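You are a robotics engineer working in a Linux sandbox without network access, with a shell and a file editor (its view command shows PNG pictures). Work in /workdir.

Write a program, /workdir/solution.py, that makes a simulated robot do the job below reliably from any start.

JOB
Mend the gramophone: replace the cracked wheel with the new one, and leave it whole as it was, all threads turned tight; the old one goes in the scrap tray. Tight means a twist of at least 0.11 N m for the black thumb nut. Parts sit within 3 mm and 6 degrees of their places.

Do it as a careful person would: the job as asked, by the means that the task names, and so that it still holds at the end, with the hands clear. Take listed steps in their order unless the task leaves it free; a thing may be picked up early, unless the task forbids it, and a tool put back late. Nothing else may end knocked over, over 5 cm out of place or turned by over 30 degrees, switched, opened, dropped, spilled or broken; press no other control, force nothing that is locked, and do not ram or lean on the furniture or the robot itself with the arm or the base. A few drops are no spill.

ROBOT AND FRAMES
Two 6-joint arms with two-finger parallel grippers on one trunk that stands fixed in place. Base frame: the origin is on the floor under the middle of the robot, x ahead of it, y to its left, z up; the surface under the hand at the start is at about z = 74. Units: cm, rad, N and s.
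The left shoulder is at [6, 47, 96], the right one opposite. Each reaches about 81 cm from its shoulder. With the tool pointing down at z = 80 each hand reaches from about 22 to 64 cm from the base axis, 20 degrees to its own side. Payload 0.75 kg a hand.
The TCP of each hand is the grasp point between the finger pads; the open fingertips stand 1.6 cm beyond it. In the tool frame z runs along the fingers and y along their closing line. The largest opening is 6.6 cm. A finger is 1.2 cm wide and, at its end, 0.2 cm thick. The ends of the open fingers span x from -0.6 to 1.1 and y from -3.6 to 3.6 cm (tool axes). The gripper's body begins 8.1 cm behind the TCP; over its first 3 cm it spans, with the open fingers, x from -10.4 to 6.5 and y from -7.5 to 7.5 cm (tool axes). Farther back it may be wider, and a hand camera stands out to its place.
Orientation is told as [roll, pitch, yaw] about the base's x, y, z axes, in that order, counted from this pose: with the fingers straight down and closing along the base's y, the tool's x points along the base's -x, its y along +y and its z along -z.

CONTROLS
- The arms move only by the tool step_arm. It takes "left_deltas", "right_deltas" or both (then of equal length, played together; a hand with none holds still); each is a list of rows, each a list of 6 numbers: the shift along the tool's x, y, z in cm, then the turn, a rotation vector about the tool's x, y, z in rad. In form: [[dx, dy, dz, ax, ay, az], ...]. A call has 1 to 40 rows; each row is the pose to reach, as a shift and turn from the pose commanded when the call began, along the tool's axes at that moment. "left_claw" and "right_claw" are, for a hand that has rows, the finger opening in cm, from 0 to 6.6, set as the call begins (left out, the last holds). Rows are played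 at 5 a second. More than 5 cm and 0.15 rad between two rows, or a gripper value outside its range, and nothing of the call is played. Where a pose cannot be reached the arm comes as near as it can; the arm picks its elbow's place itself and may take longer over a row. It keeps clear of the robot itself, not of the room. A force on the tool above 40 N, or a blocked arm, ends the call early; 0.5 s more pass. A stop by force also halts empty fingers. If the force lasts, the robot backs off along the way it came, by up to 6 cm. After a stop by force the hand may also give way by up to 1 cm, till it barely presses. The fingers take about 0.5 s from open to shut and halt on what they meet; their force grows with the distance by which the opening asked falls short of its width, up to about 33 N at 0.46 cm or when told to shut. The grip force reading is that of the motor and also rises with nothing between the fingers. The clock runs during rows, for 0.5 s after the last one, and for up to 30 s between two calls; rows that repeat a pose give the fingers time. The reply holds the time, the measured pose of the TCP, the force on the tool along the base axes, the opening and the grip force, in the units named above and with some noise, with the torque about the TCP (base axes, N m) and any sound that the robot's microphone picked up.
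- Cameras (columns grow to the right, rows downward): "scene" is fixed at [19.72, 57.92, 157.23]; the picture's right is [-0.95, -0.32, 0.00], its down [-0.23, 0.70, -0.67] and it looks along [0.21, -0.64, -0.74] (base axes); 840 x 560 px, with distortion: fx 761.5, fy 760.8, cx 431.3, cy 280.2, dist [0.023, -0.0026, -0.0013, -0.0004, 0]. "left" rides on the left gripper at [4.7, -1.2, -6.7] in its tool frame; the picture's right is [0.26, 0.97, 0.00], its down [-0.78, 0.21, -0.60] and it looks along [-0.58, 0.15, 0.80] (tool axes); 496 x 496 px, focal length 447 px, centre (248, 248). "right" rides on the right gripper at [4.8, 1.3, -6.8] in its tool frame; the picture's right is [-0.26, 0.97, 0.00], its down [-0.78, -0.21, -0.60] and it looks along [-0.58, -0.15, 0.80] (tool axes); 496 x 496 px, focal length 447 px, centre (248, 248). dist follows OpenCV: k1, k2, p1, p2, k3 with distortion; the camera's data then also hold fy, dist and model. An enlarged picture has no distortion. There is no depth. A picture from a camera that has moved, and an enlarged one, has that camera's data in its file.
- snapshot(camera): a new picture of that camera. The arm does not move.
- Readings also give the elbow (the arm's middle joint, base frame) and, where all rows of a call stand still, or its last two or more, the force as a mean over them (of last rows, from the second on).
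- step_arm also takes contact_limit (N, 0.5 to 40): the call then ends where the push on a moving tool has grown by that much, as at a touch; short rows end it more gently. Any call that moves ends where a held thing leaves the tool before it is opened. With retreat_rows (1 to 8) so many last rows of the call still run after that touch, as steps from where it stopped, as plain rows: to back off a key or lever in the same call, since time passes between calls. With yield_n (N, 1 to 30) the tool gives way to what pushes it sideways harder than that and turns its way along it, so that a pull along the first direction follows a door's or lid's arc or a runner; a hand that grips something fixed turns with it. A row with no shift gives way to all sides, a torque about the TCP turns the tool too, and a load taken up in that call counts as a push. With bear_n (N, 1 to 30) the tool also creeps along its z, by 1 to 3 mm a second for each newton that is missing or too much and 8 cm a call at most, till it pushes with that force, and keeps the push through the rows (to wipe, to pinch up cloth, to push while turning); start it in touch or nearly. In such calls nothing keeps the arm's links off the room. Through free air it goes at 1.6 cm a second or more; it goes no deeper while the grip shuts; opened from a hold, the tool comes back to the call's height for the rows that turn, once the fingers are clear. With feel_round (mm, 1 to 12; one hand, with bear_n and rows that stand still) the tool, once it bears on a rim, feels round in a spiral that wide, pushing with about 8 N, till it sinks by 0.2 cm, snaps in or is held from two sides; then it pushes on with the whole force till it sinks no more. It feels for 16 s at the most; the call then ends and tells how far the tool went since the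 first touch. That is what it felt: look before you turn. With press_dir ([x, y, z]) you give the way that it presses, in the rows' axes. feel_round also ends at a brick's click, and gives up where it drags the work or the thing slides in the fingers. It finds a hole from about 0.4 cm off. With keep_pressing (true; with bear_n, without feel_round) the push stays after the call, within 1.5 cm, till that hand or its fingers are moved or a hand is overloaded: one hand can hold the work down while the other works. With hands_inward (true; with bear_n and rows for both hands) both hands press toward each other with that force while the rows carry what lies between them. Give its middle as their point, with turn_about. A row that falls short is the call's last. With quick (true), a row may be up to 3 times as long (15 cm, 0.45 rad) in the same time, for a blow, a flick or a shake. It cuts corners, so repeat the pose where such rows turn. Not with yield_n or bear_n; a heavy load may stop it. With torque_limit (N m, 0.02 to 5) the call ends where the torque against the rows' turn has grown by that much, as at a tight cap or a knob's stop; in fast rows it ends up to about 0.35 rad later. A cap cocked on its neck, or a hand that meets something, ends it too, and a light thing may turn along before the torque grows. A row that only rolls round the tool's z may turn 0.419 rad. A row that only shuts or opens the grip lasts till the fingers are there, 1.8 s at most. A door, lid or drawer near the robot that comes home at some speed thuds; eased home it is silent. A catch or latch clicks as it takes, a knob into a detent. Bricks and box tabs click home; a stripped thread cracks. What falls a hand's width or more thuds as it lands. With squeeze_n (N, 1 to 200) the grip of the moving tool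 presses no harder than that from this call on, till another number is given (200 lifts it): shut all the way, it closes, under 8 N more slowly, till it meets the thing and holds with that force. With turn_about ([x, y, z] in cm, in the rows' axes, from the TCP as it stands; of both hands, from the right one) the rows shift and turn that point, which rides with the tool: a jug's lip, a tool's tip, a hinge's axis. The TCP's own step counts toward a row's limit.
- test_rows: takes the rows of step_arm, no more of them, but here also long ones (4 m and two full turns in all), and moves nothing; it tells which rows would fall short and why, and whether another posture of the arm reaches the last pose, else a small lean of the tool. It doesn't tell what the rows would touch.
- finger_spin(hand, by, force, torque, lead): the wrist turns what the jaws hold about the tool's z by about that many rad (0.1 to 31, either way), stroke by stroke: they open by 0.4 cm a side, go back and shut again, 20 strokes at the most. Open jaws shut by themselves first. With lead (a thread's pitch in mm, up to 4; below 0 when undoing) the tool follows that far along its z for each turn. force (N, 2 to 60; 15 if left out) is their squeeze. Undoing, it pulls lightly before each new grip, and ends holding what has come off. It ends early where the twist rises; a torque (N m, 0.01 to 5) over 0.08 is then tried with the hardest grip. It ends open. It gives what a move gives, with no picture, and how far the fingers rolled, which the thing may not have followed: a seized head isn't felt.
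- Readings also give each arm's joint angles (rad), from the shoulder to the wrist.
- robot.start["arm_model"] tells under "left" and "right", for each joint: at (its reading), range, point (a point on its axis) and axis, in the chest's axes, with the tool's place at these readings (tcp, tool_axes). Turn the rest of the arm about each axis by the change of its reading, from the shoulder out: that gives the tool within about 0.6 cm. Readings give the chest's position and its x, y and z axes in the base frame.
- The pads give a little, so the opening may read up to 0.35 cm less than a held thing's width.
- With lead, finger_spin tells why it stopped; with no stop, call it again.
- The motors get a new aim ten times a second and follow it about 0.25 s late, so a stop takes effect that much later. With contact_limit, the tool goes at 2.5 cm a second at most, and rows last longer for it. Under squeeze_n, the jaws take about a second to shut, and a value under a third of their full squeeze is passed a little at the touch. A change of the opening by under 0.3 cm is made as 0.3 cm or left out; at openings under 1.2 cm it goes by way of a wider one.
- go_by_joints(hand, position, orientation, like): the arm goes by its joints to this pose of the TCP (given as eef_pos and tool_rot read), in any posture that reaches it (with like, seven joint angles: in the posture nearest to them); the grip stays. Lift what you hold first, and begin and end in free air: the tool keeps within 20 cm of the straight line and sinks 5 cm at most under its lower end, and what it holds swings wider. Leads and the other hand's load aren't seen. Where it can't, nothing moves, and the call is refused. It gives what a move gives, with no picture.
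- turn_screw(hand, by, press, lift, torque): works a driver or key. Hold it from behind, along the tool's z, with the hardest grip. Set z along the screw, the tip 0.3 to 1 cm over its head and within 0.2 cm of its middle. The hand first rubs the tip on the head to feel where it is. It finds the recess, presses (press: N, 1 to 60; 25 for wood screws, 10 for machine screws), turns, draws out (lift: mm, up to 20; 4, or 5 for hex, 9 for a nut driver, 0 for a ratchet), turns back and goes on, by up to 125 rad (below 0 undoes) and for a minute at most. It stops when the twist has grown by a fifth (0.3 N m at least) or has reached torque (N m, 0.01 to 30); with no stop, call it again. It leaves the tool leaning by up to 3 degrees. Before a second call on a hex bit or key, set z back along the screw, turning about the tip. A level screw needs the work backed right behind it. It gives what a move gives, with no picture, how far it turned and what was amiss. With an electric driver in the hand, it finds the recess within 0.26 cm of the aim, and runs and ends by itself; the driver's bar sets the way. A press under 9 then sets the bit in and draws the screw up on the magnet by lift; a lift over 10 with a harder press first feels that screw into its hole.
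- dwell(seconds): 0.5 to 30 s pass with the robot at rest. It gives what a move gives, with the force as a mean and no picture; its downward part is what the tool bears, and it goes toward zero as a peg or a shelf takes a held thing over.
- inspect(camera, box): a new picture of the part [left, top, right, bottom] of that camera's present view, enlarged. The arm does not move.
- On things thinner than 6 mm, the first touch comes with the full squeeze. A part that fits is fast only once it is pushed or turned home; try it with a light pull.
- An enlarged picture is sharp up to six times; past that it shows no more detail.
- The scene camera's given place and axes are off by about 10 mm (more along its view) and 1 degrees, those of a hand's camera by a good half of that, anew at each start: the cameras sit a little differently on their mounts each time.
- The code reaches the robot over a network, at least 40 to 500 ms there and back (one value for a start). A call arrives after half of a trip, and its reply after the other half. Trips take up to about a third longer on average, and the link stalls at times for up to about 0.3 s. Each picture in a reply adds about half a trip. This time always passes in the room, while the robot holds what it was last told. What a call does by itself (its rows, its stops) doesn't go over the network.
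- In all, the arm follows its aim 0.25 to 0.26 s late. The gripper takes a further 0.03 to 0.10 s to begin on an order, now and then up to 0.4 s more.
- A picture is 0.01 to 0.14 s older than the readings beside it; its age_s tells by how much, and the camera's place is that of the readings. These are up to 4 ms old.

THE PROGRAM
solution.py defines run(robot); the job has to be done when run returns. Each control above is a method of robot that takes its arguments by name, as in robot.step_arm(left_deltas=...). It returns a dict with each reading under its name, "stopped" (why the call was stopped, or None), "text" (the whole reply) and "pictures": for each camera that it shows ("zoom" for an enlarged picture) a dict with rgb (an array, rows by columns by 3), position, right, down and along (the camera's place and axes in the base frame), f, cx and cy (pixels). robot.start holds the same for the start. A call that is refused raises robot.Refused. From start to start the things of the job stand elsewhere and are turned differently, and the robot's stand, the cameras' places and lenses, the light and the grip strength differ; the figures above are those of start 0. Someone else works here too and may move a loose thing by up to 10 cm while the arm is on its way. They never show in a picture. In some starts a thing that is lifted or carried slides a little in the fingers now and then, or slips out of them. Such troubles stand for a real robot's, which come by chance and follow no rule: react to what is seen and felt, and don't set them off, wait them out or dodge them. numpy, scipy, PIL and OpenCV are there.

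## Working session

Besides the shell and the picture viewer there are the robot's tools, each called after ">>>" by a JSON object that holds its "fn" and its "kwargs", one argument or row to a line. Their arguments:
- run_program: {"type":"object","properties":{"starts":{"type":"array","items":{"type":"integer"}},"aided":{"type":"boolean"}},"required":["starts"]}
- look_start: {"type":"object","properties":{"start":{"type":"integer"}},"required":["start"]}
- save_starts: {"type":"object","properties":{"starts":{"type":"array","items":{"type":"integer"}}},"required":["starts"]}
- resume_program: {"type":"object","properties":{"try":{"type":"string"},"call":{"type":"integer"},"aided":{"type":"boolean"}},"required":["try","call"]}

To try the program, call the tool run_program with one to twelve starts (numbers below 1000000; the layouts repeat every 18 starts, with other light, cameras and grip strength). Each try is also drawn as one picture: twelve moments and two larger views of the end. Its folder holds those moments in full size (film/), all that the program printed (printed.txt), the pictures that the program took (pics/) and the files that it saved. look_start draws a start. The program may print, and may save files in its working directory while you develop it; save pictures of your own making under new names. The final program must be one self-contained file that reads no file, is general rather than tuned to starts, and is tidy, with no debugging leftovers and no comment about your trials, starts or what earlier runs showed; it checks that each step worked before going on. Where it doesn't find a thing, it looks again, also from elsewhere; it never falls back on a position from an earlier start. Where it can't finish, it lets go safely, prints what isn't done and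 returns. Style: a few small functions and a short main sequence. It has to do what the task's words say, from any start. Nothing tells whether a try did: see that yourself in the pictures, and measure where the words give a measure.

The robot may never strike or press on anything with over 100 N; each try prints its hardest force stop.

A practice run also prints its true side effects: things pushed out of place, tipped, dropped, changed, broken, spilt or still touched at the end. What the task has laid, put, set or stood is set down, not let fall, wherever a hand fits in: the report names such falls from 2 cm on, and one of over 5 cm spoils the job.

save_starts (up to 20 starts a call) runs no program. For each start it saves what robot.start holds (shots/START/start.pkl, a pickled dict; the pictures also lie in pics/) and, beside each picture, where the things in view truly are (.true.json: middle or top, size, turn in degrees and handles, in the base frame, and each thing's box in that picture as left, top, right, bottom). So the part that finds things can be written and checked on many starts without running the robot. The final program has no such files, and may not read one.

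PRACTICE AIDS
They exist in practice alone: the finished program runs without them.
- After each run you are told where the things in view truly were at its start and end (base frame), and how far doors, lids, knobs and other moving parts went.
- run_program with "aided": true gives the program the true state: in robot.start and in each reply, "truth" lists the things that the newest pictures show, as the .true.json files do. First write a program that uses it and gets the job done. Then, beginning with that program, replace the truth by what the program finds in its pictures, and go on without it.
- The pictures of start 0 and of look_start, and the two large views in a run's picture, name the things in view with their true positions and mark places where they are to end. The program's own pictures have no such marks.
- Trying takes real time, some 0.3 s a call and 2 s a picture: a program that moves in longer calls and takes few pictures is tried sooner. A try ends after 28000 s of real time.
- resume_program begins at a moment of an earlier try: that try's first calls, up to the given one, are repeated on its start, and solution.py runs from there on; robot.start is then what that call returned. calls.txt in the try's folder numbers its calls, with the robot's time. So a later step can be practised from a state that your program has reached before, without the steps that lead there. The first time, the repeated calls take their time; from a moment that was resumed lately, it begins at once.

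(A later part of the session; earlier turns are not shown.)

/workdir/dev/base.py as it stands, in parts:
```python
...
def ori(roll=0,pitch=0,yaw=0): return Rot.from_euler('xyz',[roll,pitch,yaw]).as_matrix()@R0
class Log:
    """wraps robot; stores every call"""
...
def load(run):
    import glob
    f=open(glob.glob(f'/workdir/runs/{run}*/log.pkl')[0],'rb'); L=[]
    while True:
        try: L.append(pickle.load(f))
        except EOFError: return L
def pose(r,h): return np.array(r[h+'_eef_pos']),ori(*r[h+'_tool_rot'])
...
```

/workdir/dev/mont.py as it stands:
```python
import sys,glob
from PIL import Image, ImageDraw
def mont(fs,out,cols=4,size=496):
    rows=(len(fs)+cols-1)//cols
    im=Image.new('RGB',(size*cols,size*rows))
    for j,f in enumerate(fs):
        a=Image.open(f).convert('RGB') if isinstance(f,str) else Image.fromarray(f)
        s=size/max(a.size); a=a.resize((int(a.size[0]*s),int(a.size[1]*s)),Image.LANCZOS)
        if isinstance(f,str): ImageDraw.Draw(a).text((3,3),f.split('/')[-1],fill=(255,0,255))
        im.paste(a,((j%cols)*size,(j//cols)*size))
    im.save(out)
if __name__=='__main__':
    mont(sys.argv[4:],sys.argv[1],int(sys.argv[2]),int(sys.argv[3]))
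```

View /workdir/pics/m.png

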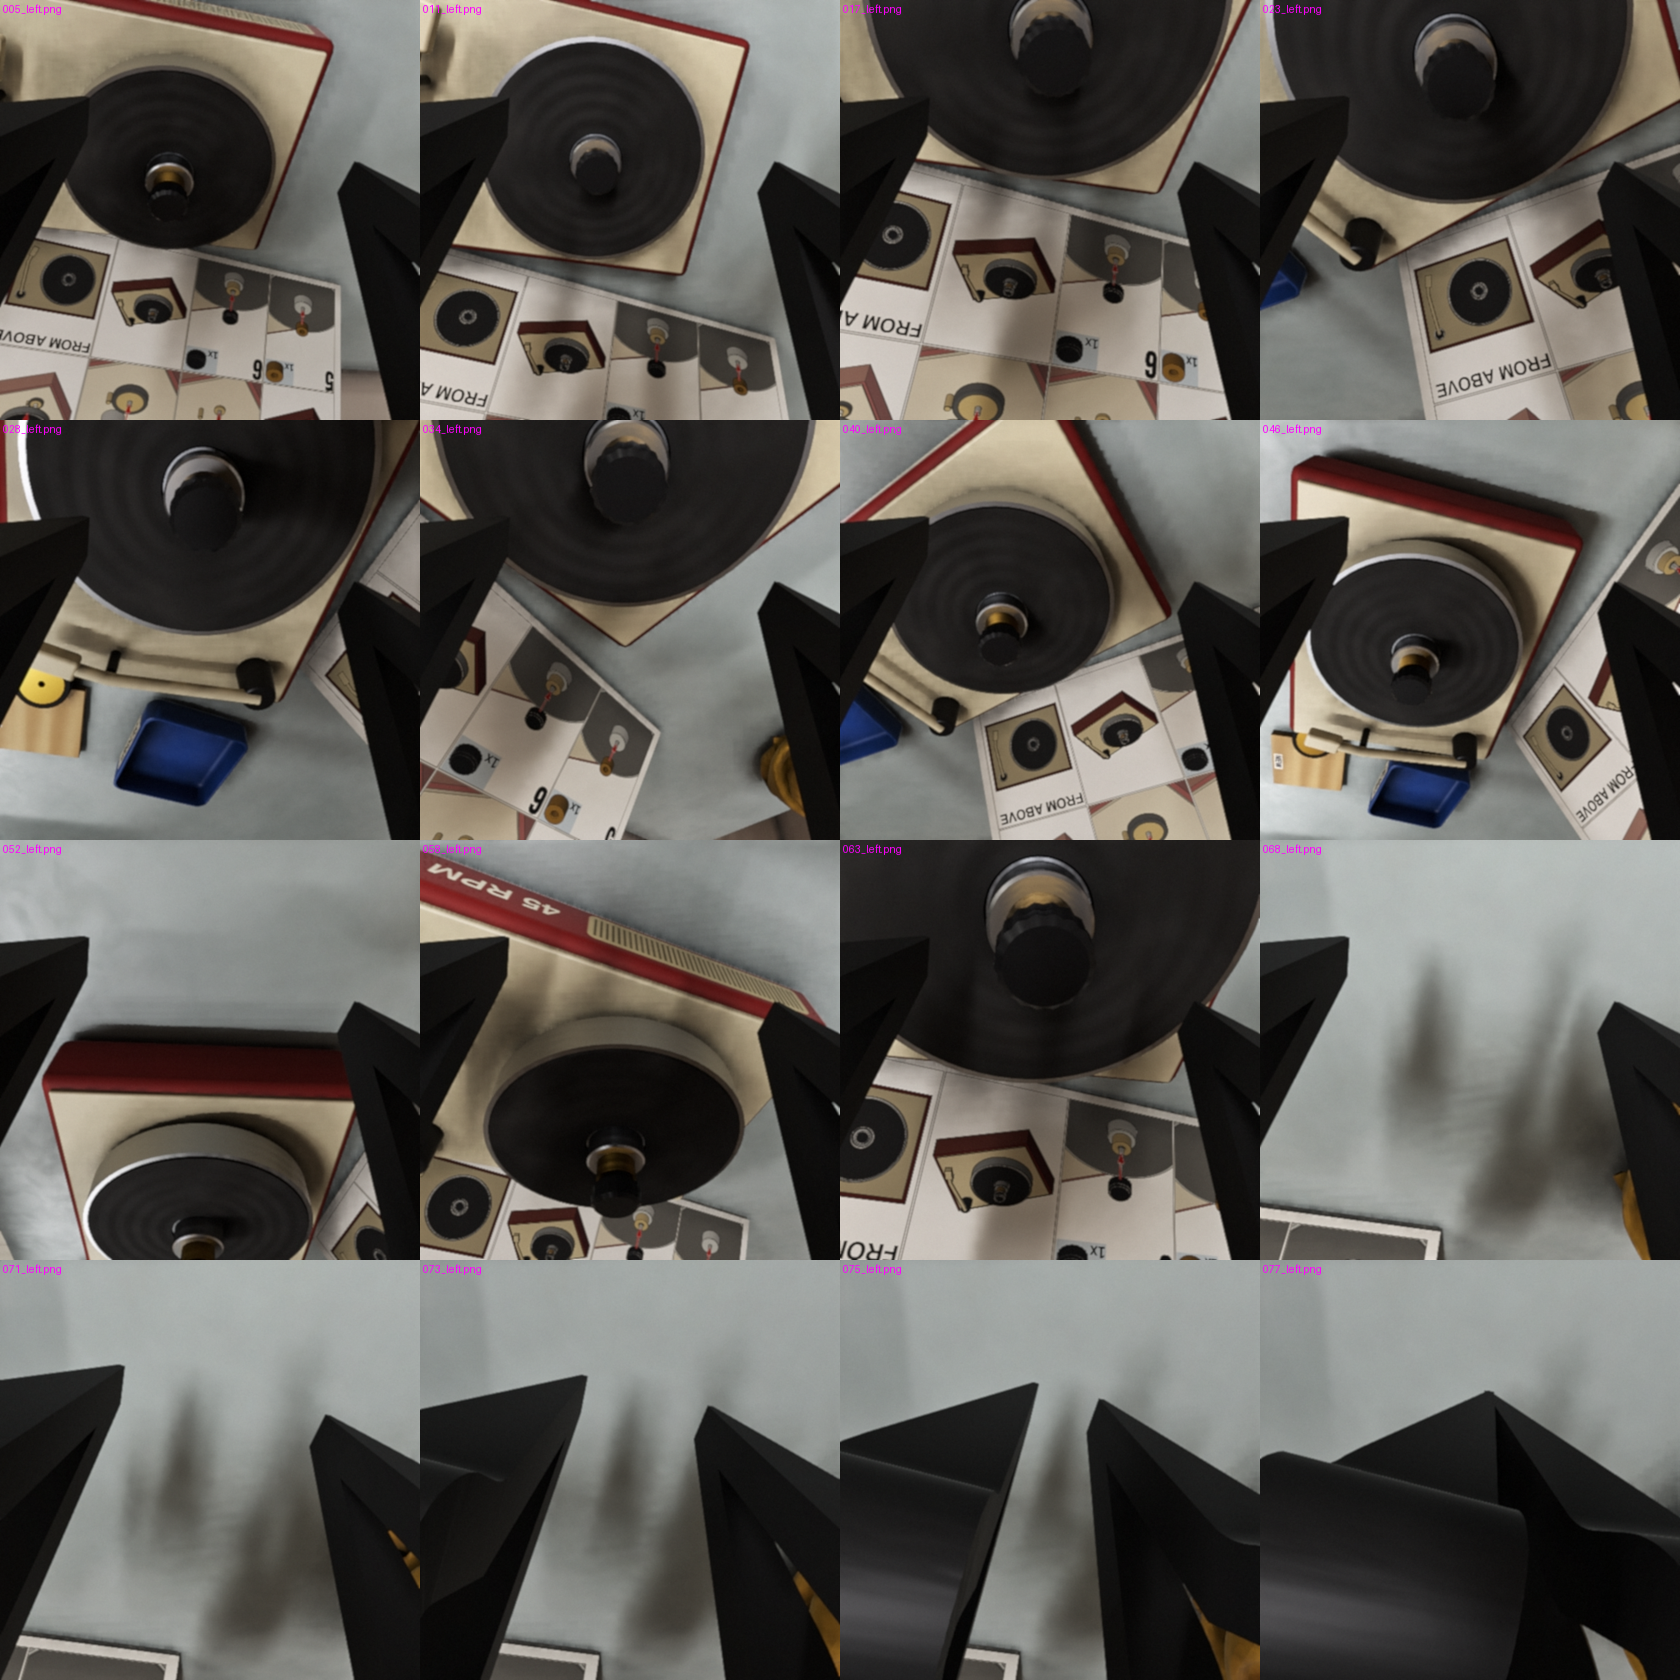

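```bash
cd /workdir; cat >> dev/base.py <<'E'
class Kin:
    def __init__(s,m):
        idx=[0,1,3,4,5,6]
        s.at=np.array(m['at'])[idx]; s.pt=np.array(m['point'])[idx]+[0,0,96]; s.ax=np.array(m['axis'])[idx]
        s.ax/=np.linalg.norm(s.ax,axis=1)[:,None]
        s.tcp=np.array(m['tcp'])+[0,0,96]; s.R=Rot.from_matrix(np.array(m['tool_axes']).T).as_matrix()
    def fk(s,q):
        R=np.eye(3); t=np.zeros(3); P=[];A=[]
        for i in range(6):
            P.append(R@s.pt[i]+t); A.append(R@s.ax[i])
            r=Rot.from_rotvec(s.ax[i]*(q[i]-s.at[i])).as_matrix()
            t=t+R@(s.pt[i]-r@s.pt[i]); R=R@r
        p=R@s.tcp+t; A=np.array(A)
        return p,R@s.R,np.vstack([np.cross(A,p-np.array(P)).T,A.T])
    def ik(s,p,R,q):
        q=np.array(q,float)
        for _ in range(30):
            p0,Rc,J=s.fk(q); e=np.r_[p-p0,Rot.from_matrix(R@Rc.T).as_rotvec()]
            dq=np.linalg.solve(J,e); q+=dq*min(1,.3/np.abs(dq).max())
            if np.abs(dq).max()<1e-7: break
        return q
def qof(r,h): return np.array(r[h+'_joint angles'])[[0,1,3,4,5,6]]
E
cat > dev/a1.py <<'E'
from base import *
L=load('004'); h='left'; K=Kin(L[0][2]['arm_model'][h])
for name,k,r in L:
    if name=='step_arm' and 'left_deltas' in k:
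        p,R=pose(r,h); q=qof(r,h); p1,R1,J=K.fk(q)
        print(q,p1-p,np.degrees(Rot.from_matrix(R1@R.T).as_rotvec()), (K.ik(p,R,q)-q)*1000)
for name,k,r in L:
    if name=='snapshot' and k['camera']=='left':
        c=r['pictures']['left']; 
        if 'left_eef_pos' in r: p,R=pose(r,h)
        print(list(r.keys())[:5],R.T@(c['position']-p),R.T@c['right'],R.T@c['down'],R.T@c['along'])
    elif 'left_eef_pos' in r: p,R=pose(r,h)
E
cd dev; python3 a1.py | awk 'NR%4==0 || NR>62'
```

```text
[0.962 0.302 1.307 0.    1.539 0.962] [-0.021  0.011 -0.034] [ 0.063  0.044 -0.067] [-0.237 -0.251 -0.75   0.006 -0.331  0.938]
[0.74  0.838 0.36  0.265 2.159 0.864] [ 0.021  0.021 -0.003] [ 0.003  0.055 -0.035] [ 0.7   -2.658  4.829 -0.916 -3.069  0.235]
[ 0.775  0.621  0.993 -0.002  1.508  0.777] [-0.015  0.022  0.053] [-0.027 -0.016  0.047] [ 0.153  1.798 -1.385 -0.127  0.123 -0.659]
[0.771 0.627 1.002 0.    1.518 0.021] [ 0.068  0.017 -0.045] [-0.02  -0.027  0.047] [ 1.122 -1.257  0.713  0.079  1.125  0.294]
[ 0.771  0.627  1.009  0.     1.51  -0.73 ] [ 0.04   0.041 -0.004] [ 0.019 -0.006  0.047] [ 0.974 -0.166  0.15   0.305 -0.137  0.132]
[0.77  0.627 1.009 0.007 1.51  1.368] [ 0.003 -0.013 -0.024] [-0.088  0.001  0.016] [ 0.283  0.373 -1.446 -1.129  2.129  0.088]
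[0.768 0.18  1.538 0.002 1.424 0.01 ] [-0.007 -0.012  0.02 ] [-0.023 -0.022 -0.05 ] [-0.317  0.356  0.193 -0.022  0.01   0.561]
[ 0.538  0.279  1.398 -0.002  1.464 -0.965] [-0.042 -0.029  0.031] [ 0.019  0.018 -0.079] [-1.122  0.559  0.216  0.12  -1.21   0.252]
[ 0.365  0.229  1.752  0.005  1.162 -1.337] [-0.001 -0.022 -0.057] [0.    0.018 0.049] [-0.473 -1.131 -0.422 -0.128  1.26  -1.264]
[1.075 0.452 1.403 0.002 1.286 1.271] [ 0.019 -0.023  0.026] [-0.06  -0.081  0.023] [-0.202  0.351  0.321  0.776  0.932 -0.822]
[ 0.771  0.656  1.105 -0.003  1.389  0.766] [ 0.012 -0.018  0.071] [-0.126 -0.052  0.017] [ 0.289  1.473 -0.206 -0.967  0.915  0.173]
[0.339 0.25  2.094 0.009 0.782 0.332] [ 0.02  -0.011  0.025] [-0.074 -0.091  0.016] [ 0.286  0.998 -0.454 -0.985  1.371  0.698]
['stopped', 'text', 'taken', 'pictures'] [ 4.726 -1.183 -6.785] [ 0.255  0.967 -0.002] [-0.776  0.204 -0.597] [-0.577  0.153  0.802]
['stopped', 'text', 'taken', 'pictures'] [ 4.738 -1.204 -6.787] [0.256 0.967 0.001] [-0.776  0.206 -0.595] [-0.576  0.151  0.803]
['stopped', 'text', 'taken', 'pictures'] [ 4.731 -1.217 -6.751] [0.256 0.967 0.001] [-0.777  0.207 -0.595] [-0.575  0.151  0.804]
['stopped', 'text', 'taken', 'pictures'] [ 4.752 -1.191 -6.758] [ 0.255  0.967 -0.   ] [-0.777  0.205 -0.596] [-0.576  0.152  0.803]
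['stopped', 'text', 'taken', 'pictures'] [ 4.769 -1.218 -6.756] [ 0.255  0.967 -0.001] [-0.777  0.204 -0.596] [-0.576  0.153  0.803]
['stopped', 'text', 'taken', 'pictures'] [ 4.766 -1.218 -6.766] [ 0.256  0.967 -0.001] [-0.777  0.205 -0.596] [-0.576  0.153  0.803]
['stopped', 'text', 'taken', 'pictures'] [ 4.754 -1.198 -6.785] [ 0.255  0.967 -0.001] [-0.777  0.204 -0.595] [-0.575  0.152  0.804]
['stopped', 'text', 'taken', 'pictures'] [ 4.721 -1.215 -6.793] [ 0.255  0.967 -0.002] [-0.777  0.204 -0.595] [-0.575  0.153  0.804]
```

```bash
cd /workdir; cat > solution.py <<'E'
import sys; sys.path.insert(0,'/workdir/dev')
from base import *
def run(robot):
    rb=Log(robot); h='left'; K=Kin(robot.start['arm_model'][h])
    p0,R0_=pose(rb.last,h)
    st={'p':p0+[0.3,-0.3,0.9],'R':ori()}
    def cmd(poses,**k):
        rows=[list(map(float,np.r_[st['R'].T@(p-st['p']),Rot.from_matrix(st['R'].T@R).as_rotvec()])) for p,R in poses]
        r=rb.step_arm(left_deltas=rows,**k); st['p'],st['R']=poses[-1]; return r
    print(rb.test_rows(left_deltas=[[0,0,0,0,0,0],[-60,0,0,0,0,0]])['text'])
    tp=np.array([43.5,10.5,95]); cmd([(st['p']+(tp-st['p'])*(i+1)/8,ori()) for i in range(8)])
    qc=K.ik(st['p'],st['R'],qof(rb.last,h)); out=[]
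    seq=[1]*14+[-1]*22+[1]*22
    for s in seq:
        qc=qc+s*np.array([1.5,1.5,1.5,1.5,1.5,1.5])*1e-3
        r=cmd([K.fk(qc)[:2]]); p,R=pose(r,h); q=K.ik(p,R,qof(r,h)); out.append(np.r_[qc,q,r['left_force'],r['left_ft_torque']])
    for i in range(3):
        r=rb.dwell(seconds=2); p,R=pose(r,h); q=K.ik(p,R,qof(r,h)); out.append(np.r_[qc,q,r['left_force'],r['left_ft_torque']])
    np.save('hyst.npy',out)
E
```

```text
(no output)
```

>>> {"fn": "run_program", "kwargs": {
  "starts": [12,1],
  "aided": true
}}

```text
start 12: the program ran to its end; ended at 55 s after 63 calls; force stops 0; side effects: none; picture: runs/005_start12/film.png
truly, at the start (base frame, cm): new wheel middle [34.2, -11.2, 75.2], turned -18.0 degrees; gramophone platter middle [43.5, 10.5, 82.6], turned -90.0 degrees; brass spacer middle [43.5, 10.5, 85.2], turned -90.0 degrees; black thumb nut middle [43.5, 10.5, 86.7], turned -90.0 degrees; scrap tray inside top [48.4, -18.4, 74.4], turned -100.0 degrees; spares board middle [33.5, -17.0, 74.4], turned -89.0 degrees; red portable gramophone middle [43.5, 8.0, 80.4], turned -90.0 degrees; scrap tray middle [48.4, -18.4, 75.5], turned -100.0 degrees
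truly, at the end (base frame, cm): new wheel middle [34.2, -11.2, 75.2], turned -18.0 degrees; gramophone platter middle [43.5, 10.5, 82.6], turned -90.0 degrees; brass spacer middle [43.5, 10.5, 85.2], turned -90.0 degrees; black thumb nut middle [43.5, 10.5, 86.7], turned -90.0 degrees; scrap tray inside top [48.4, -18.4, 74.4], turned -100.0 degrees; red portable gramophone middle [43.5, 8.0, 80.4], turned -90.0 degrees; gramophone leaflet middle [69.7, 14.5, 87.3], turned -100.0 degrees; spares board middle [33.5, -17.0, 74.4], turned -89.0 degrees; scrap tray middle [48.4, -18.4, 75.5], turned -100.0 degrees
left hand would fall short: row 2 (row 2: the arm is stretched; short by 45.6 cm and 0.0 rad; no clear posture reaches the last pose from here)

start 1: the program ran to its end; ended at 85 s after 63 calls; force stops 0; side effects: none; picture: runs/005_start1/film.png
truly, at the start (base frame, cm): new wheel middle [33.8, -15.8, 75.4], turned -28.0 degrees; gramophone platter middle [43.5, 10.5, 82.6], turned -90.0 degrees; brass spacer middle [43.5, 10.5, 85.2], turned -90.0 degrees; black thumb nut middle [43.5, 10.5, 86.7], turned -90.0 degrees; scrap tray inside top [50.0, -15.7, 74.4], turned -70.0 degrees; spares board middle [30.8, -19.8, 74.4], turned -98.0 degrees; scrap tray middle [50.0, -15.7, 75.5], turned -70.0 degrees; red portable gramophone middle [43.5, 8.0, 80.4], turned -90.0 degrees
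truly, at the end (base frame, cm): new wheel middle [33.8, -15.8, 75.4], turned -28.0 degrees; gramophone platter middle [43.5, 10.5, 82.6], turned -90.0 degrees; brass spacer middle [43.5, 10.5, 85.2], turned -90.0 degrees; black thumb nut middle [43.5, 10.5, 86.7], turned -90.0 degrees; scrap tray inside top [50.0, -15.7, 74.4], turned -70.0 degrees; red portable gramophone middle [43.5, 8.0, 80.4], turned -90.0 degrees; spares board middle [30.8, -19.8, 74.4], turned -98.0 degrees; gramophone leaflet middle [70.6, 6.3, 87.3], turned -94.0 degrees; scrap tray middle [50.0, -15.7, 75.5], turned -70.0 degrees
left hand would fall short: row 2 (row 2: the arm is stretched; short by 42.7 cm and 0.0 rad; no clear posture reaches the last pose from here)
```

```bash
cd /workdir; python3 -c "import matplotlib" 2>&1; cat > dev/plot.py <<'E'
import numpy as np, cv2
COL=[(200,0,0),(0,140,0),(0,0,220),(200,120,0),(160,0,160),(0,150,150),(0,0,0)]
def panel(series,title='',w=400,h=300):
    im=np.full((h,w,3),255,np.uint8)
    X=np.concatenate([s[0] for s in series]);Y=np.concatenate([s[1] for s in series])
    x0,x1,y0,y1=X.min(),X.max()+1e-9,Y.min(),Y.max()+1e-9
    for i,(x,y) in enumerate(series):
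        P=np.c_[30+(np.array(x)-x0)/(x1-x0)*(w-40),h-20-(np.array(y)-y0)/(y1-y0)*(h-45)].astype(np.int32)
        cv2.polylines(im,[P],False,COL[i%7],1,cv2.LINE_AA)
        for p in P: cv2.circle(im,tuple(map(int,p)),2,COL[i%7],-1)
    cv2.putText(im,f'{title} x[{x0:.3g},{x1:.3g}] y[{y0:.3g},{y1:.3g}]',(5,14),0,.45,(0,0,0),1,cv2.LINE_AA)
    cv2.rectangle(im,(0,0),(w-1,h-1),(150,150,150))
    return im
def grid(ps,out,cols=3):
    while len(ps)%cols: ps.append(ps[0]*0+255)
    cv2.imwrite(out,np.vstack([np.hstack(ps[i:i+cols]) for i in range(0,len(ps),cols)])[:,:,::-1])
E
cd dev; python3 -c "
from plot import *
A=[np.load(f'/workdir/runs/005_start{s}/hyst.npy') for s in (12,1)]
grid([panel([((a[:,j]-a[0,j])*1e3,(a[:,6+j]-a[0,j])*1e3) for a in A],f'j{j}') for j in range(6)]+[panel([(np.arange(len(a)),a[:,12+j]) for a in A],f'f{j}') for j in range(3)],'/workdir/pics/m.png')
"
```

```text
Traceback (most recent call last):
  File "<string>", line 1, in <module>
    import matplotlib
ModuleNotFoundError: No module named 'matplotlib'
```

View /workdir/pics/m.png

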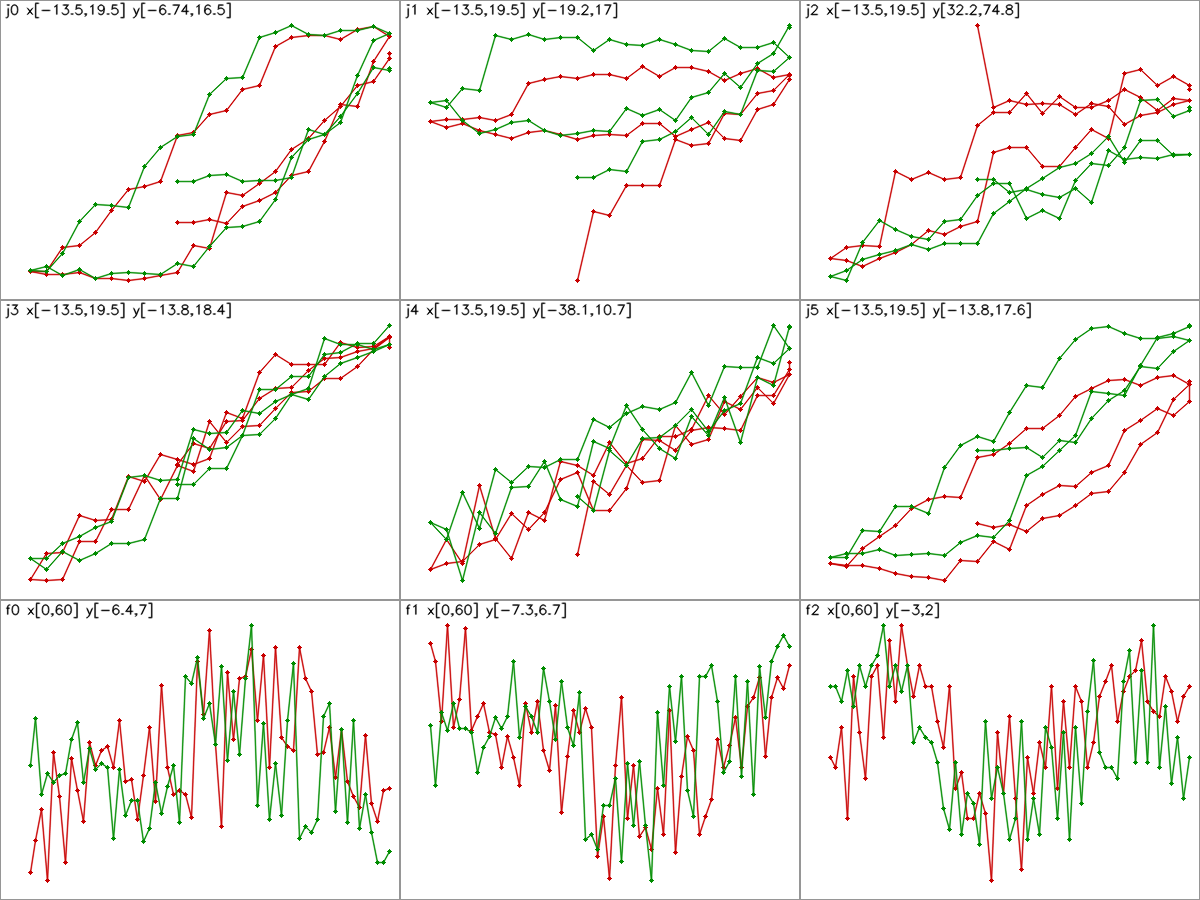

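```bash
cd /workdir; python3 dev/mont.py pics/m.png 2 900 runs/004_start12/pics/{046,058,063,071}_left.png
```

```text
(no output)
```

View /workdir/pics/m.png

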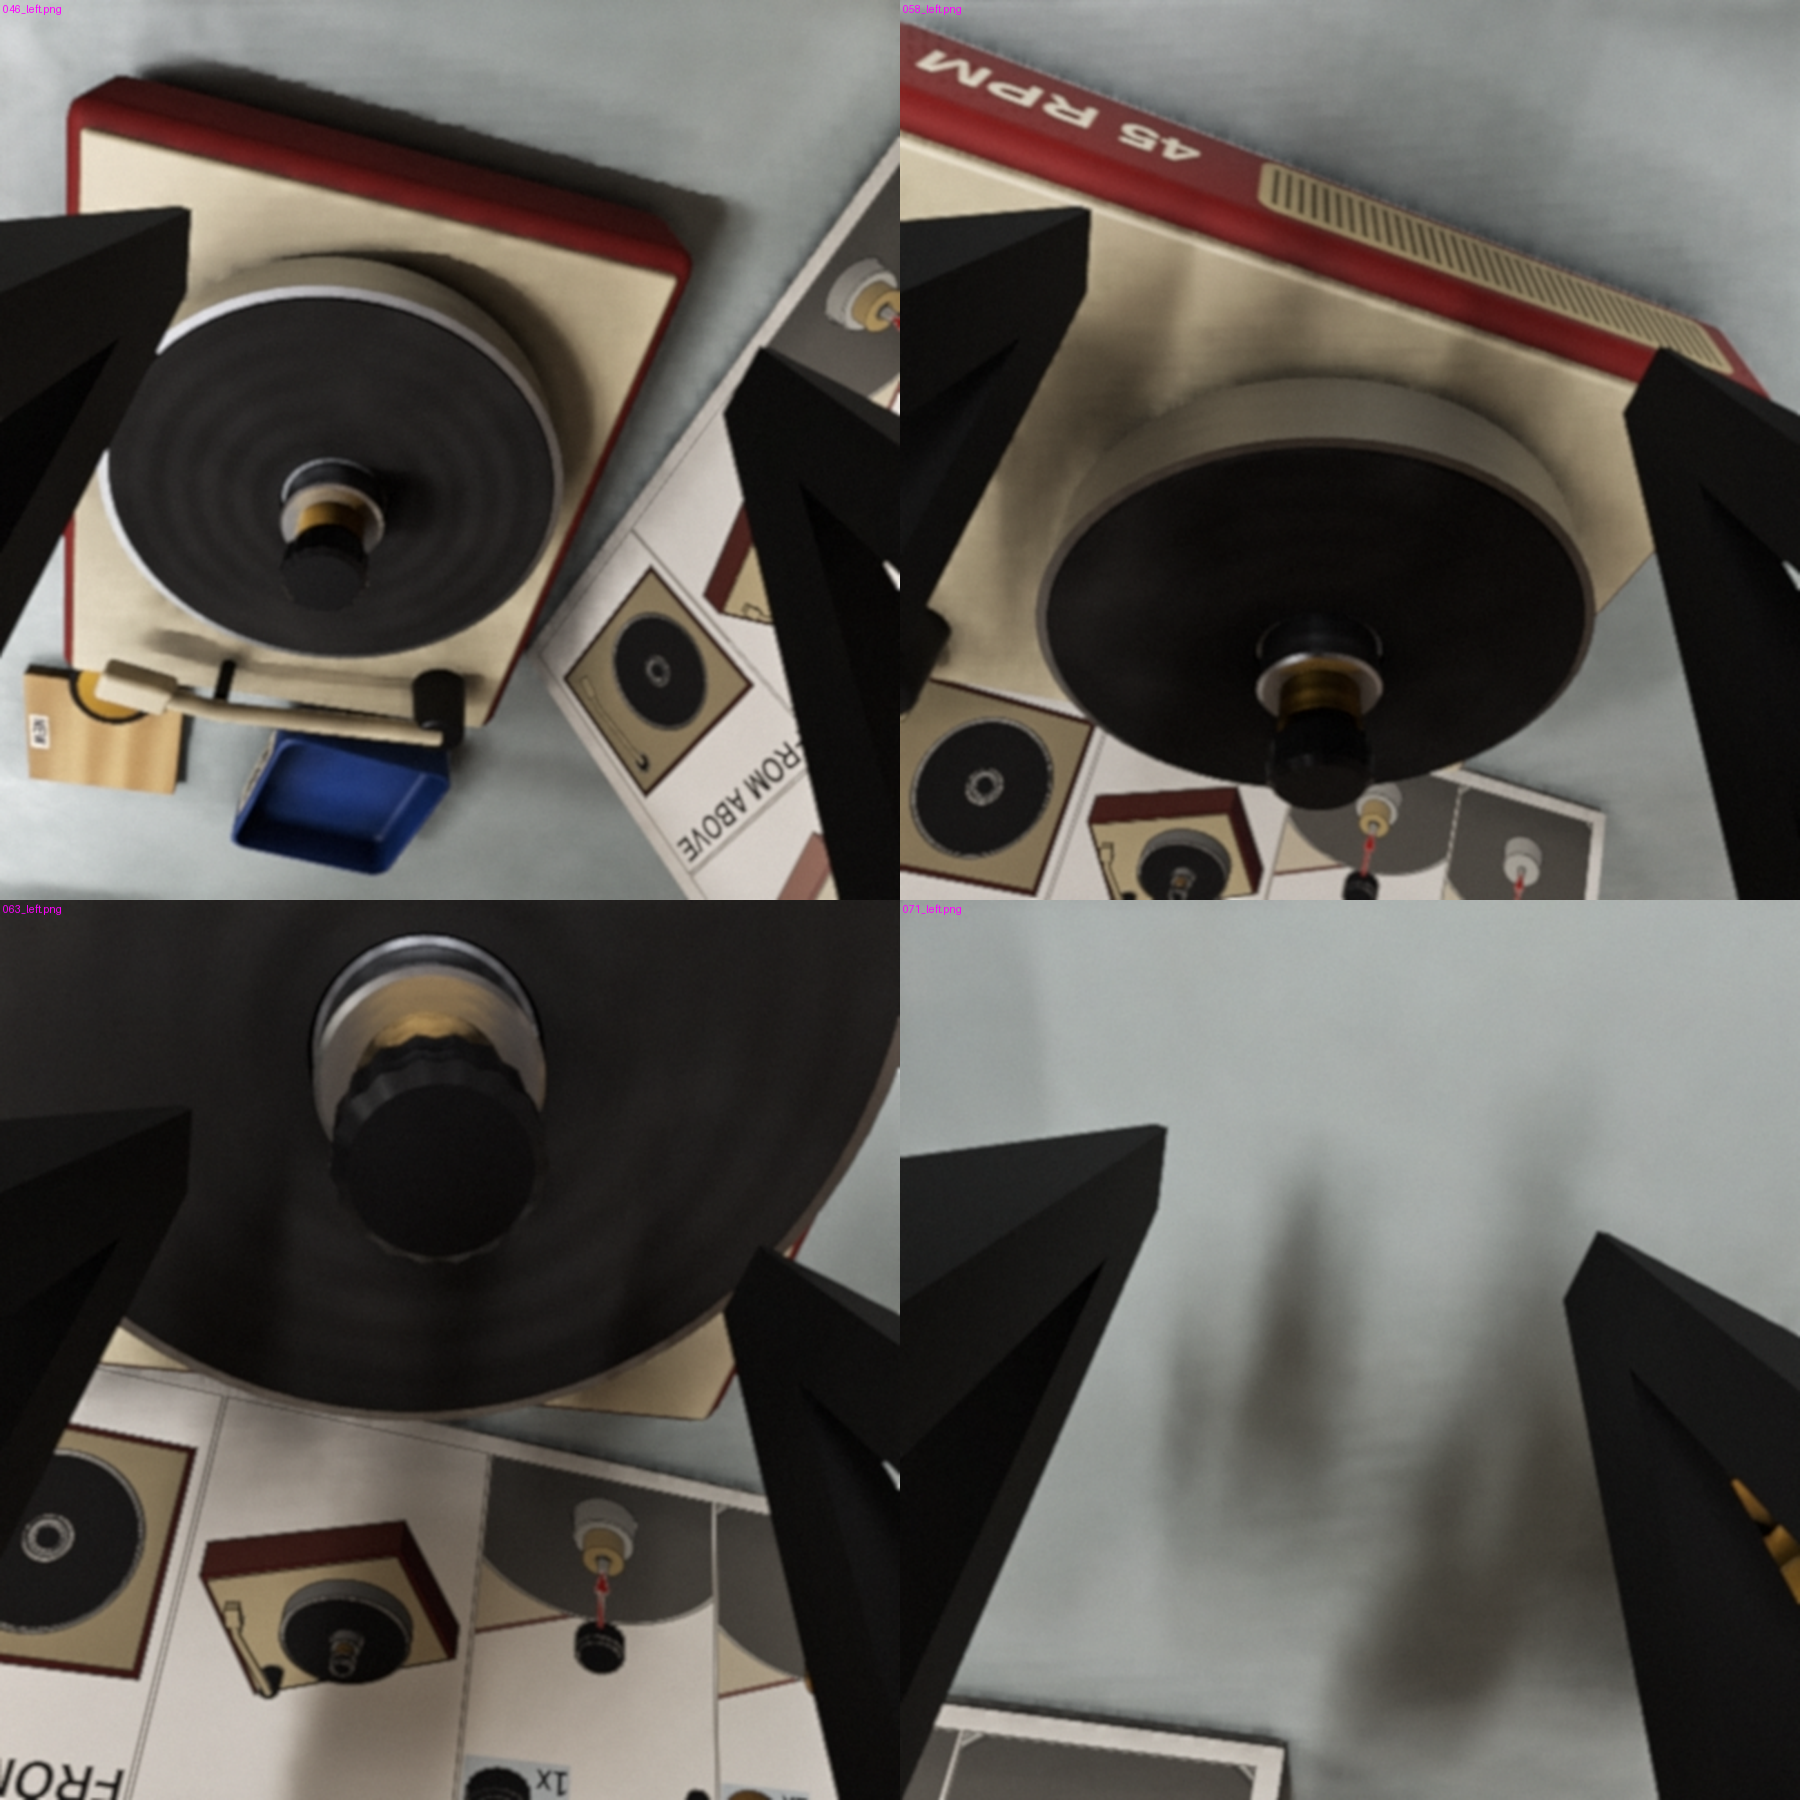

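```bash
cd /workdir; cat > dev/vis.py <<'E'
from base import *
import cv2
from scipy.ndimage import map_coordinates, gaussian_filter, gaussian_filter1d
from scipy.optimize import least_squares
def unit(v): return v/np.linalg.norm(v,axis=-1,keepdims=True)
def rv(w): return Rot.from_rotvec(w).as_matrix()
class View:
    def __init__(s,d):
        s.rgb=d['rgb']; s.f,s.cx,s.cy=d['f'],d['cx']-.5,d['cy']-.5
        if 'dist' in d:
            K=np.array([[d['f'],0,s.cx],[0,d['fy'],s.cy],[0,0,1]]); K2=K.copy(); K2[1,1]=d['f']
            s.rgb=cv2.undistort(s.rgb,K,np.array(d['dist'],float),None,K2)
        s.p=np.array(d['position'],float); s.R=Rot.from_matrix(np.array([d['right'],d['down'],d['along']]).T).as_matrix()
        s.im=gaussian_filter(s.rgb.astype(np.float32),(.7,.7,0))
        r,g,b=np.moveaxis(s.im,2,0)
        s.ch={'g':g,'lum':(r+g+b)/3,'red':r-g,'log':60*np.log(8+(r+g+b)/3),'yel':r-b}
    def proj(s,P,pose=None):
        p,R=pose or (s.p,s.R); c=(P-p)@R
        return c[...,:2]/np.maximum(c[...,2:],1e-3)*s.f+[s.cx,s.cy]
    def ray(s,uv):
        uv=np.asarray(uv,float); return np.concatenate([(uv-[s.cx,s.cy])/s.f,np.ones(uv.shape[:-1]+(1,))],-1)@s.R.T
    def at(s,uv,z):
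        d=s.ray(uv); return s.p+d*((z-s.p[2])/d[...,2:])
    def samp(s,ch,uv): return map_coordinates(s.ch[ch],[uv[...,1],uv[...,0]],order=1,mode='nearest')
    def search(s,P,T,O,ch,sign,rng):
        uv=s.proj(P); t=unit(s.proj(P+.01*T)-uv); n=np.c_[t[:,1],-t[:,0]]
        n*=np.sign(np.sum(n*(s.proj(P+.01*O)-uv),1))[:,None]
        d=np.arange(-rng,rng+.1,.5)
        Q=uv[:,None]+d[None,:,None]*n[:,None]
        prof=sum(s.samp(ch,Q+k*t[:,None]) for k in (-2,0,2))/3
        g=sign*np.gradient(gaussian_filter1d(prof,1,axis=1),axis=1)*2
        i=np.argmax(g,1); ok=(i>0)&(i<len(d)-1); i=np.clip(i,1,len(d)-2); a=np.arange(len(i))
        y0,y1,y2=g[a,i-1],g[a,i],g[a,i+1]
        off=d[i]+.25*(y0-y2)/np.minimum(y0-2*y1+y2,-1e-6)
        q=uv+off[:,None]*n; H,W=s.rgb.shape[:2]
        ok&=(y1>3)&(q>3).all(1)&(q[:,0]<W-4)&(q[:,1]<H-4)
        return ok,q,n
def circle(c,r,n=72):
    a=np.linspace(0,2*np.pi,n,endpoint=False); O=np.c_[np.cos(a),np.sin(a),0*a]
    return c+r*O,np.cross([0,0,1],O),O
def line(a,b,o,n=20):
    a,b=np.array(a,float),np.array(b,float); P=a+np.linspace(0,1,n)[:,None]*(b-a)
    return P,np.tile(unit(b-a),(n,1)),np.tile(np.array(o,float),(n,1))
def draw(v,sets,scale=2):
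    im=cv2.resize(v.rgb,None,fx=scale,fy=scale,interpolation=cv2.INTER_CUBIC)
    for uv,col in sets:
        for u in uv:
            if np.abs(u).max()<5000: cv2.circle(im,tuple(int(round(x)) for x in ((u+.5)*scale-.5)*16),16,col,-1,cv2.LINE_AA,4)
    return im
E
cat > dev/a2.py <<'E'
from vis import *
import os
from mont import mont
for i in range(18):
    if not os.path.exists(f'../shots/{i}/start.pkl'): continue
    d=pickle.load(open(f'../shots/{i}/start.pkl','rb'))
    o=[]
    for h in('left','right'):
        p,R=pose(d,h); v=View(d['pictures'][h]); o+=[R.T@(v.p-p),R.T@v.R[:,2]]
    print(i,*o,d['pictures']['scene'].get('model'),d['pictures']['scene'].get('dist'),d['pictures']['left'].get('dist'))
v=View(pickle.load(open(f'../shots/12/start.pkl','rb'))['pictures']['scene'])
for name,uv in dict(deckFL=(515,500),deckBL=(345,418),deckFR=(594,370),nut=(467,348),matL=(394,388),matR=(541,385)).items():
    print(name,[v.at(uv,z)-[43.5,10.5,0] for z in (79,80,83,87.5)])
E
cd dev; python3 a2.py
```

```text
0 [ 4.695 -1.172 -6.705] [-0.579  0.153  0.801] [ 4.683  1.119 -6.905] [-0.578 -0.152  0.801] radial [ 0.023 -0.003 -0.001 -0.     0.   ] None
1 [ 4.716 -1.214 -6.787] [-0.577  0.154  0.802] [ 4.743  1.147 -6.885] [-0.577 -0.152  0.802] radial [ 0.023 -0.003 -0.001 -0.     0.   ] None
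2 [ 4.744 -1.213 -6.817] [-0.577  0.153  0.802] [ 4.713  1.122 -6.926] [-0.576 -0.154  0.803] radial [ 0.023 -0.003 -0.001 -0.     0.   ] None
4 [ 4.75  -1.217 -6.765] [-0.576  0.154  0.803] [ 4.687  1.158 -6.93 ] [-0.576 -0.152  0.803] radial [ 0.023 -0.003 -0.001 -0.     0.   ] None
5 [ 4.754 -1.235 -6.758] [-0.577  0.152  0.803] [ 4.714  1.142 -6.917] [-0.577 -0.153  0.802] radial [ 0.023 -0.003 -0.001 -0.     0.   ] None
6 [ 4.735 -1.219 -6.813] [-0.578  0.153  0.801] [ 4.715  1.164 -6.919] [-0.578 -0.154  0.801] radial [ 0.023 -0.003 -0.001 -0.     0.   ] None
7 [ 4.741 -1.175 -6.798] [-0.577  0.154  0.802] [ 4.718  1.128 -6.907] [-0.576 -0.152  0.803] radial [ 0.023 -0.003 -0.001 -0.     0.   ] None
8 [ 4.722 -1.224 -6.766] [-0.577  0.153  0.803] [ 4.715  1.132 -6.954] [-0.577 -0.152  0.802] radial [ 0.023 -0.003 -0.001 -0.     0.   ] None
9 [ 4.816 -1.268 -6.722] [-0.577  0.154  0.802] [ 4.703  1.14  -6.886] [-0.577 -0.152  0.803] radial [ 0.023 -0.003 -0.001 -0.     0.   ] None
10 [ 4.732 -1.207 -6.773] [-0.578  0.152  0.802] [ 4.732  1.131 -6.905] [-0.577 -0.154  0.802] radial [ 0.023 -0.003 -0.001 -0.     0.   ] None
11 [ 4.755 -1.193 -6.79 ] [-0.578  0.154  0.802] [ 4.711  1.092 -6.927] [-0.577 -0.152  0.802] radial [ 0.023 -0.003 -0.001 -0.     0.   ] None
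12 [ 4.741 -1.169 -6.785] [-0.575  0.152  0.804] [ 4.711  1.112 -6.924] [-0.576 -0.152  0.803] radial [ 0.023 -0.003 -0.001 -0.     0.   ] None
13 [ 4.732 -1.209 -6.808] [-0.577  0.152  0.803] [ 4.714  1.138 -6.909] [-0.576 -0.152  0.803] radial [ 0.023 -0.003 -0.001 -0.     0.   ] None
14 [ 4.709 -1.194 -6.799] [-0.576  0.153  0.803] [ 4.714  1.089 -6.925] [-0.576 -0.151  0.803] radial [ 0.023 -0.003 -0.001 -0.     0.   ] None
15 [ 4.759 -1.221 -6.788] [-0.579  0.154  0.801] [ 4.7    1.123 -6.923] [-0.578 -0.153  0.802] radial [ 0.023 -0.003 -0.001 -0.     0.   ] None
16 [ 4.745 -1.206 -6.765] [-0.577  0.153  0.802] [ 4.721  1.135 -6.935] [-0.577 -0.154  0.802] radial [ 0.023 -0.003 -0.001 -0.     0.   ] None
17 [ 4.721 -1.214 -6.788] [-0.578  0.154  0.802] [ 4.707  1.118 -6.919] [-0.578 -0.152  0.802] radial [ 0.023 -0.003 -0.001 -0.     0.   ] None
deckFL [array([-10.546,   9.347,  79.   ]), array([-10.955,  10.227,  80.   ]), array([-12.182,  12.869,  83.   ]), array([-14.022,  16.831,  87.5  ])]
deckBL [array([12.375,  9.048, 79.   ]), array([11.58 ,  9.933, 80.   ]), array([ 9.196, 12.59 , 83.   ]), array([ 5.619, 16.575, 87.5  ])]
deckFR [array([ -8.438, -16.129,  79.   ]), array([ -8.882, -14.819,  80.   ]), array([-10.215, -10.891,  83.   ]), array([-12.216,  -4.999,  87.5  ])]
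nut [array([  7.789, -11.241,  79.   ]), array([  7.072, -10.014,  80.   ]), array([ 4.919, -6.332, 83.   ]), array([ 1.689, -0.81 , 87.5  ])]
matL [array([10.895,  1.214, 79.   ]), array([10.125,  2.232, 80.   ]), array([ 7.815,  5.284, 83.   ]), array([ 4.35 ,  9.862, 87.5  ])]
matR [array([-4.138, -9.513, 79.   ]), array([-4.655, -8.315, 80.   ]), array([-6.205, -4.721, 83.   ]), array([-8.531,  0.67 , 87.5  ])]
```

```bash
cd /workdir; cat > dev/a3.py <<'E'
from vis import *
import os,json
from mont import mont
G0=dict(hx=10.3,hy=12.8,zd=79.8,th=.2,rm=8.15,zm=83.1,zb=79.6,rb=.7)
def model(g,cam):
    E=[]; c=np.array([0,-2.5,0])
    for o,hw,hl,bw in (((1,0,0),g['hx'],g['hy'],11),((-1,0,0),g['hx'],g['hy'],11),((0,1,0),g['hy'],g['hx'],13.5),((0,-1,0),g['hy'],g['hx'],13.5)):
        o=np.array(o,float); t=np.cross([0,0,1],o); near=(cam-c)@o>hw
        m=c+o*hw+[0,0,g['zd']-g['th']*near]; L=(12 if o[0] else 9.5)
        E.append((*line(m-t*L,m+t*L,o),'g',-1))
        a=c+o*(bw-g['rb'])+[0,0,g['zb']-g['rb']]
        if (cam-c)@o<bw:
            d=a-cam; n=unit(np.cross(t,d)); n*=np.sign(n@o); m2=a+g['rb']*n
            gap=(m2-m)@n
            if gap>.25: E.append((*line(m2-t*L,m2+t*L,n),'g',1))
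            elif gap<.12: E.pop()
    E.append((*circle(np.array([0,0,g['zm']]),g['rm']),'log',1))
    return E
def coarse(v,pivot):
    best=None
    gx={c:(np.gradient(gaussian_filter(v.ch[c],2.5))) for c in('g','log')}
    E=model(G0,v.p); N=[]
    for P,T,O,ch,sg in E:
        uv=v.proj(P); t=unit(v.proj(P+.01*T)-uv); n=np.c_[t[:,1],-t[:,0]]; n*=np.sign(np.sum(n*(v.proj(P+.01*O)-uv),1))[:,None]; N.append(n*sg)
    a=np.radians(np.arange(-7,7.1,1))
    for w in np.stack(np.meshgrid(a,a,a[::2]),-1).reshape(-1,3):
        r=rv(w); po=(pivot+r@(v.p-pivot),r@v.R); s=0
        for (P,T,O,ch,sg),n in zip(E,N):
            uv=np.round(v.proj(P,po)).astype(int); ok=(uv>=0).all(1)&(uv<v.rgb.shape[1::-1]).all(1); u=uv[ok]
            s+=np.clip(gx[ch][1][u[:,1],u[:,0]]*n[ok,0]+gx[ch][0][u[:,1],u[:,0]]*n[ok,1],0,6).sum()
        if best is None or s>best[0]: best=(s,po)
    v.p,v.R=best[1]
def fit(v,g,rngs=(12,8,5,3,3)):
    for rng in rngs:
        M=[]
        for P,T,O,ch,sg in model(g,v.p):
            ok,q,n=v.search(P,T,O,ch,sg,rng); M.append((P[ok],q[ok],n[ok]))
        P,q,n=[np.concatenate(x) for x in zip(*M)]
        f=lambda x: np.r_[np.sum((v.proj(P,(v.p+x[:3],rv(x[3:])@v.R))-q)*n,1),x[:3]*.5,x[3:]*15]
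        s=least_squares(f,np.zeros(6),loss='cauchy',f_scale=rng/6)
        v.p=v.p+s.x[:3]; v.R=rv(s.x[3:])@v.R
    return np.abs(s.fun[:-6])
if __name__=='__main__':
    V=[]
    for name,k,r in load('004')[:66]:
        if 'left_eef_pos' in r: p,R=pose(r,'left')
        if name=='snapshot' and k['camera']=='left':
            v=View(r['pictures']['left']); v.p=v.p-[43.5,10.5,0]; v.tcp=p-[43.5,10.5,0]; v.Rt=R; v.p0,v.R0=v.p,v.R; coarse(v,v.tcp); V.append(v)
    for i in (0,1,2,5,7,12,14,15,17):
        v=View(pickle.load(open(f'../shots/{i}/start.pkl','rb'))['pictures']['scene'])
        c=[t for t in json.load(open(f'../shots/{i}/pics/000_scene.true.json'))['things'] if 'platter' in t['name']][0]['centre']
        v.p=v.p-[c[0],c[1],0]; v.tcp=v.p; v.Rt=np.eye(3); v.p0,v.R0=v.p,v.R; coarse(v,v.p); V.append(v)
    ims=[]
    for v in V:
        e=fit(v,G0); D=v.R@v.R0.T
        print(len(e),(e<1).sum(),np.median(e).round(2),np.degrees(Rot.from_matrix(D).as_rotvec()),v.p+D@(v.tcp-v.p0)-v.tcp)
        ims.append(draw(v,[(v.proj(E[0]),(0,255,0)) for E in model(G0,v.p)]))
    pickle.dump(V,open('V.pkl','wb'))
    mont(ims,'../pics/m.png',5,400)
E
cd dev; time python3 a3.py
```

```text
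116 106 0.11 [ 3.252 -1.286 -3.665] [ 0.446 -0.199  0.035]
159 143 0.21 [ 2.259 -0.979 -2.748] [ 0.118 -0.078 -0.03 ]
71 57 0.25 [ 5.724  0.256 -2.82 ] [ 1.062 -0.804 -0.355]
64 60 0.14 [ 3.779 -0.665 -3.532] [ 0.305 -0.371  0.083]
84 78 0.13 [ 3.057 -1.106 -3.853] [-0.029 -0.01   0.166]
57 56 0.08 [ 2.958 -0.95  -3.713] [0.525 0.116 0.125]
110 85 0.37 [ 3.711 -1.724 -4.241] [ 0.079 -0.155 -0.005]
146 122 0.29 [ 3.895 -0.557 -3.7  ] [-0.148  0.078  0.447]
130 98 0.24 [ 3.201 -0.346 -4.852] [-0.192  0.247  0.19 ]
84 71 0.24 [ 2.482 -1.655 -4.385] [ 0.438 -0.116  0.112]
34 25 0.19 [10.066  5.442  7.662] [ 2.471 -1.186 -0.887]
0 0 nan [-7. -7. -7.] [0. 0. 0.]
0 0 nan [-7. -7. -7.] [-0.  0.  0.]
0 0 nan [-7. -7. -7.] [0. 0. 0.]
166 148 0.29 [1.445 0.003 0.567] [-0.431 -2.358  1.669]
129 98 0.2 [-0.056 -0.374 -0.942] [-0.878  1.989  2.68 ]
148 132 0.36 [ 1.193  2.101 -0.257] [ 0.456 -1.62   1.928]
152 129 0.2 [-0.092  0.211  0.115] [0.065 0.664 3.165]
122 85 0.34 [ 2.007 -0.645  0.136] [-0.431 -0.333  3.511]
124 84 0.38 [1.927 0.486 0.286] [-1.076 -1.978  2.61 ]
125 103 0.36 [ 1.036 -0.651  0.121] [-1.9   -1.798  1.91 ]
112 82 0.32 [-0.112  1.045  0.296] [0.061 0.813 0.192]
149 116 0.3 [-0.554  0.467 -0.006] [-0.411  0.141  2.28 ]
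numpy/_core/fromnumeric.py:3860: RuntimeWarning: Mean of empty slice.
  return _methods._mean(a, axis=axis, dtype=dtype,
numpy/_core/_methods.py:144: RuntimeWarning: invalid value encountered in scalar divide
  ret = ret.dtype.type(ret / rcount)

real	0m10.867s
user	0m10.163s
sys	0m0.986s
```

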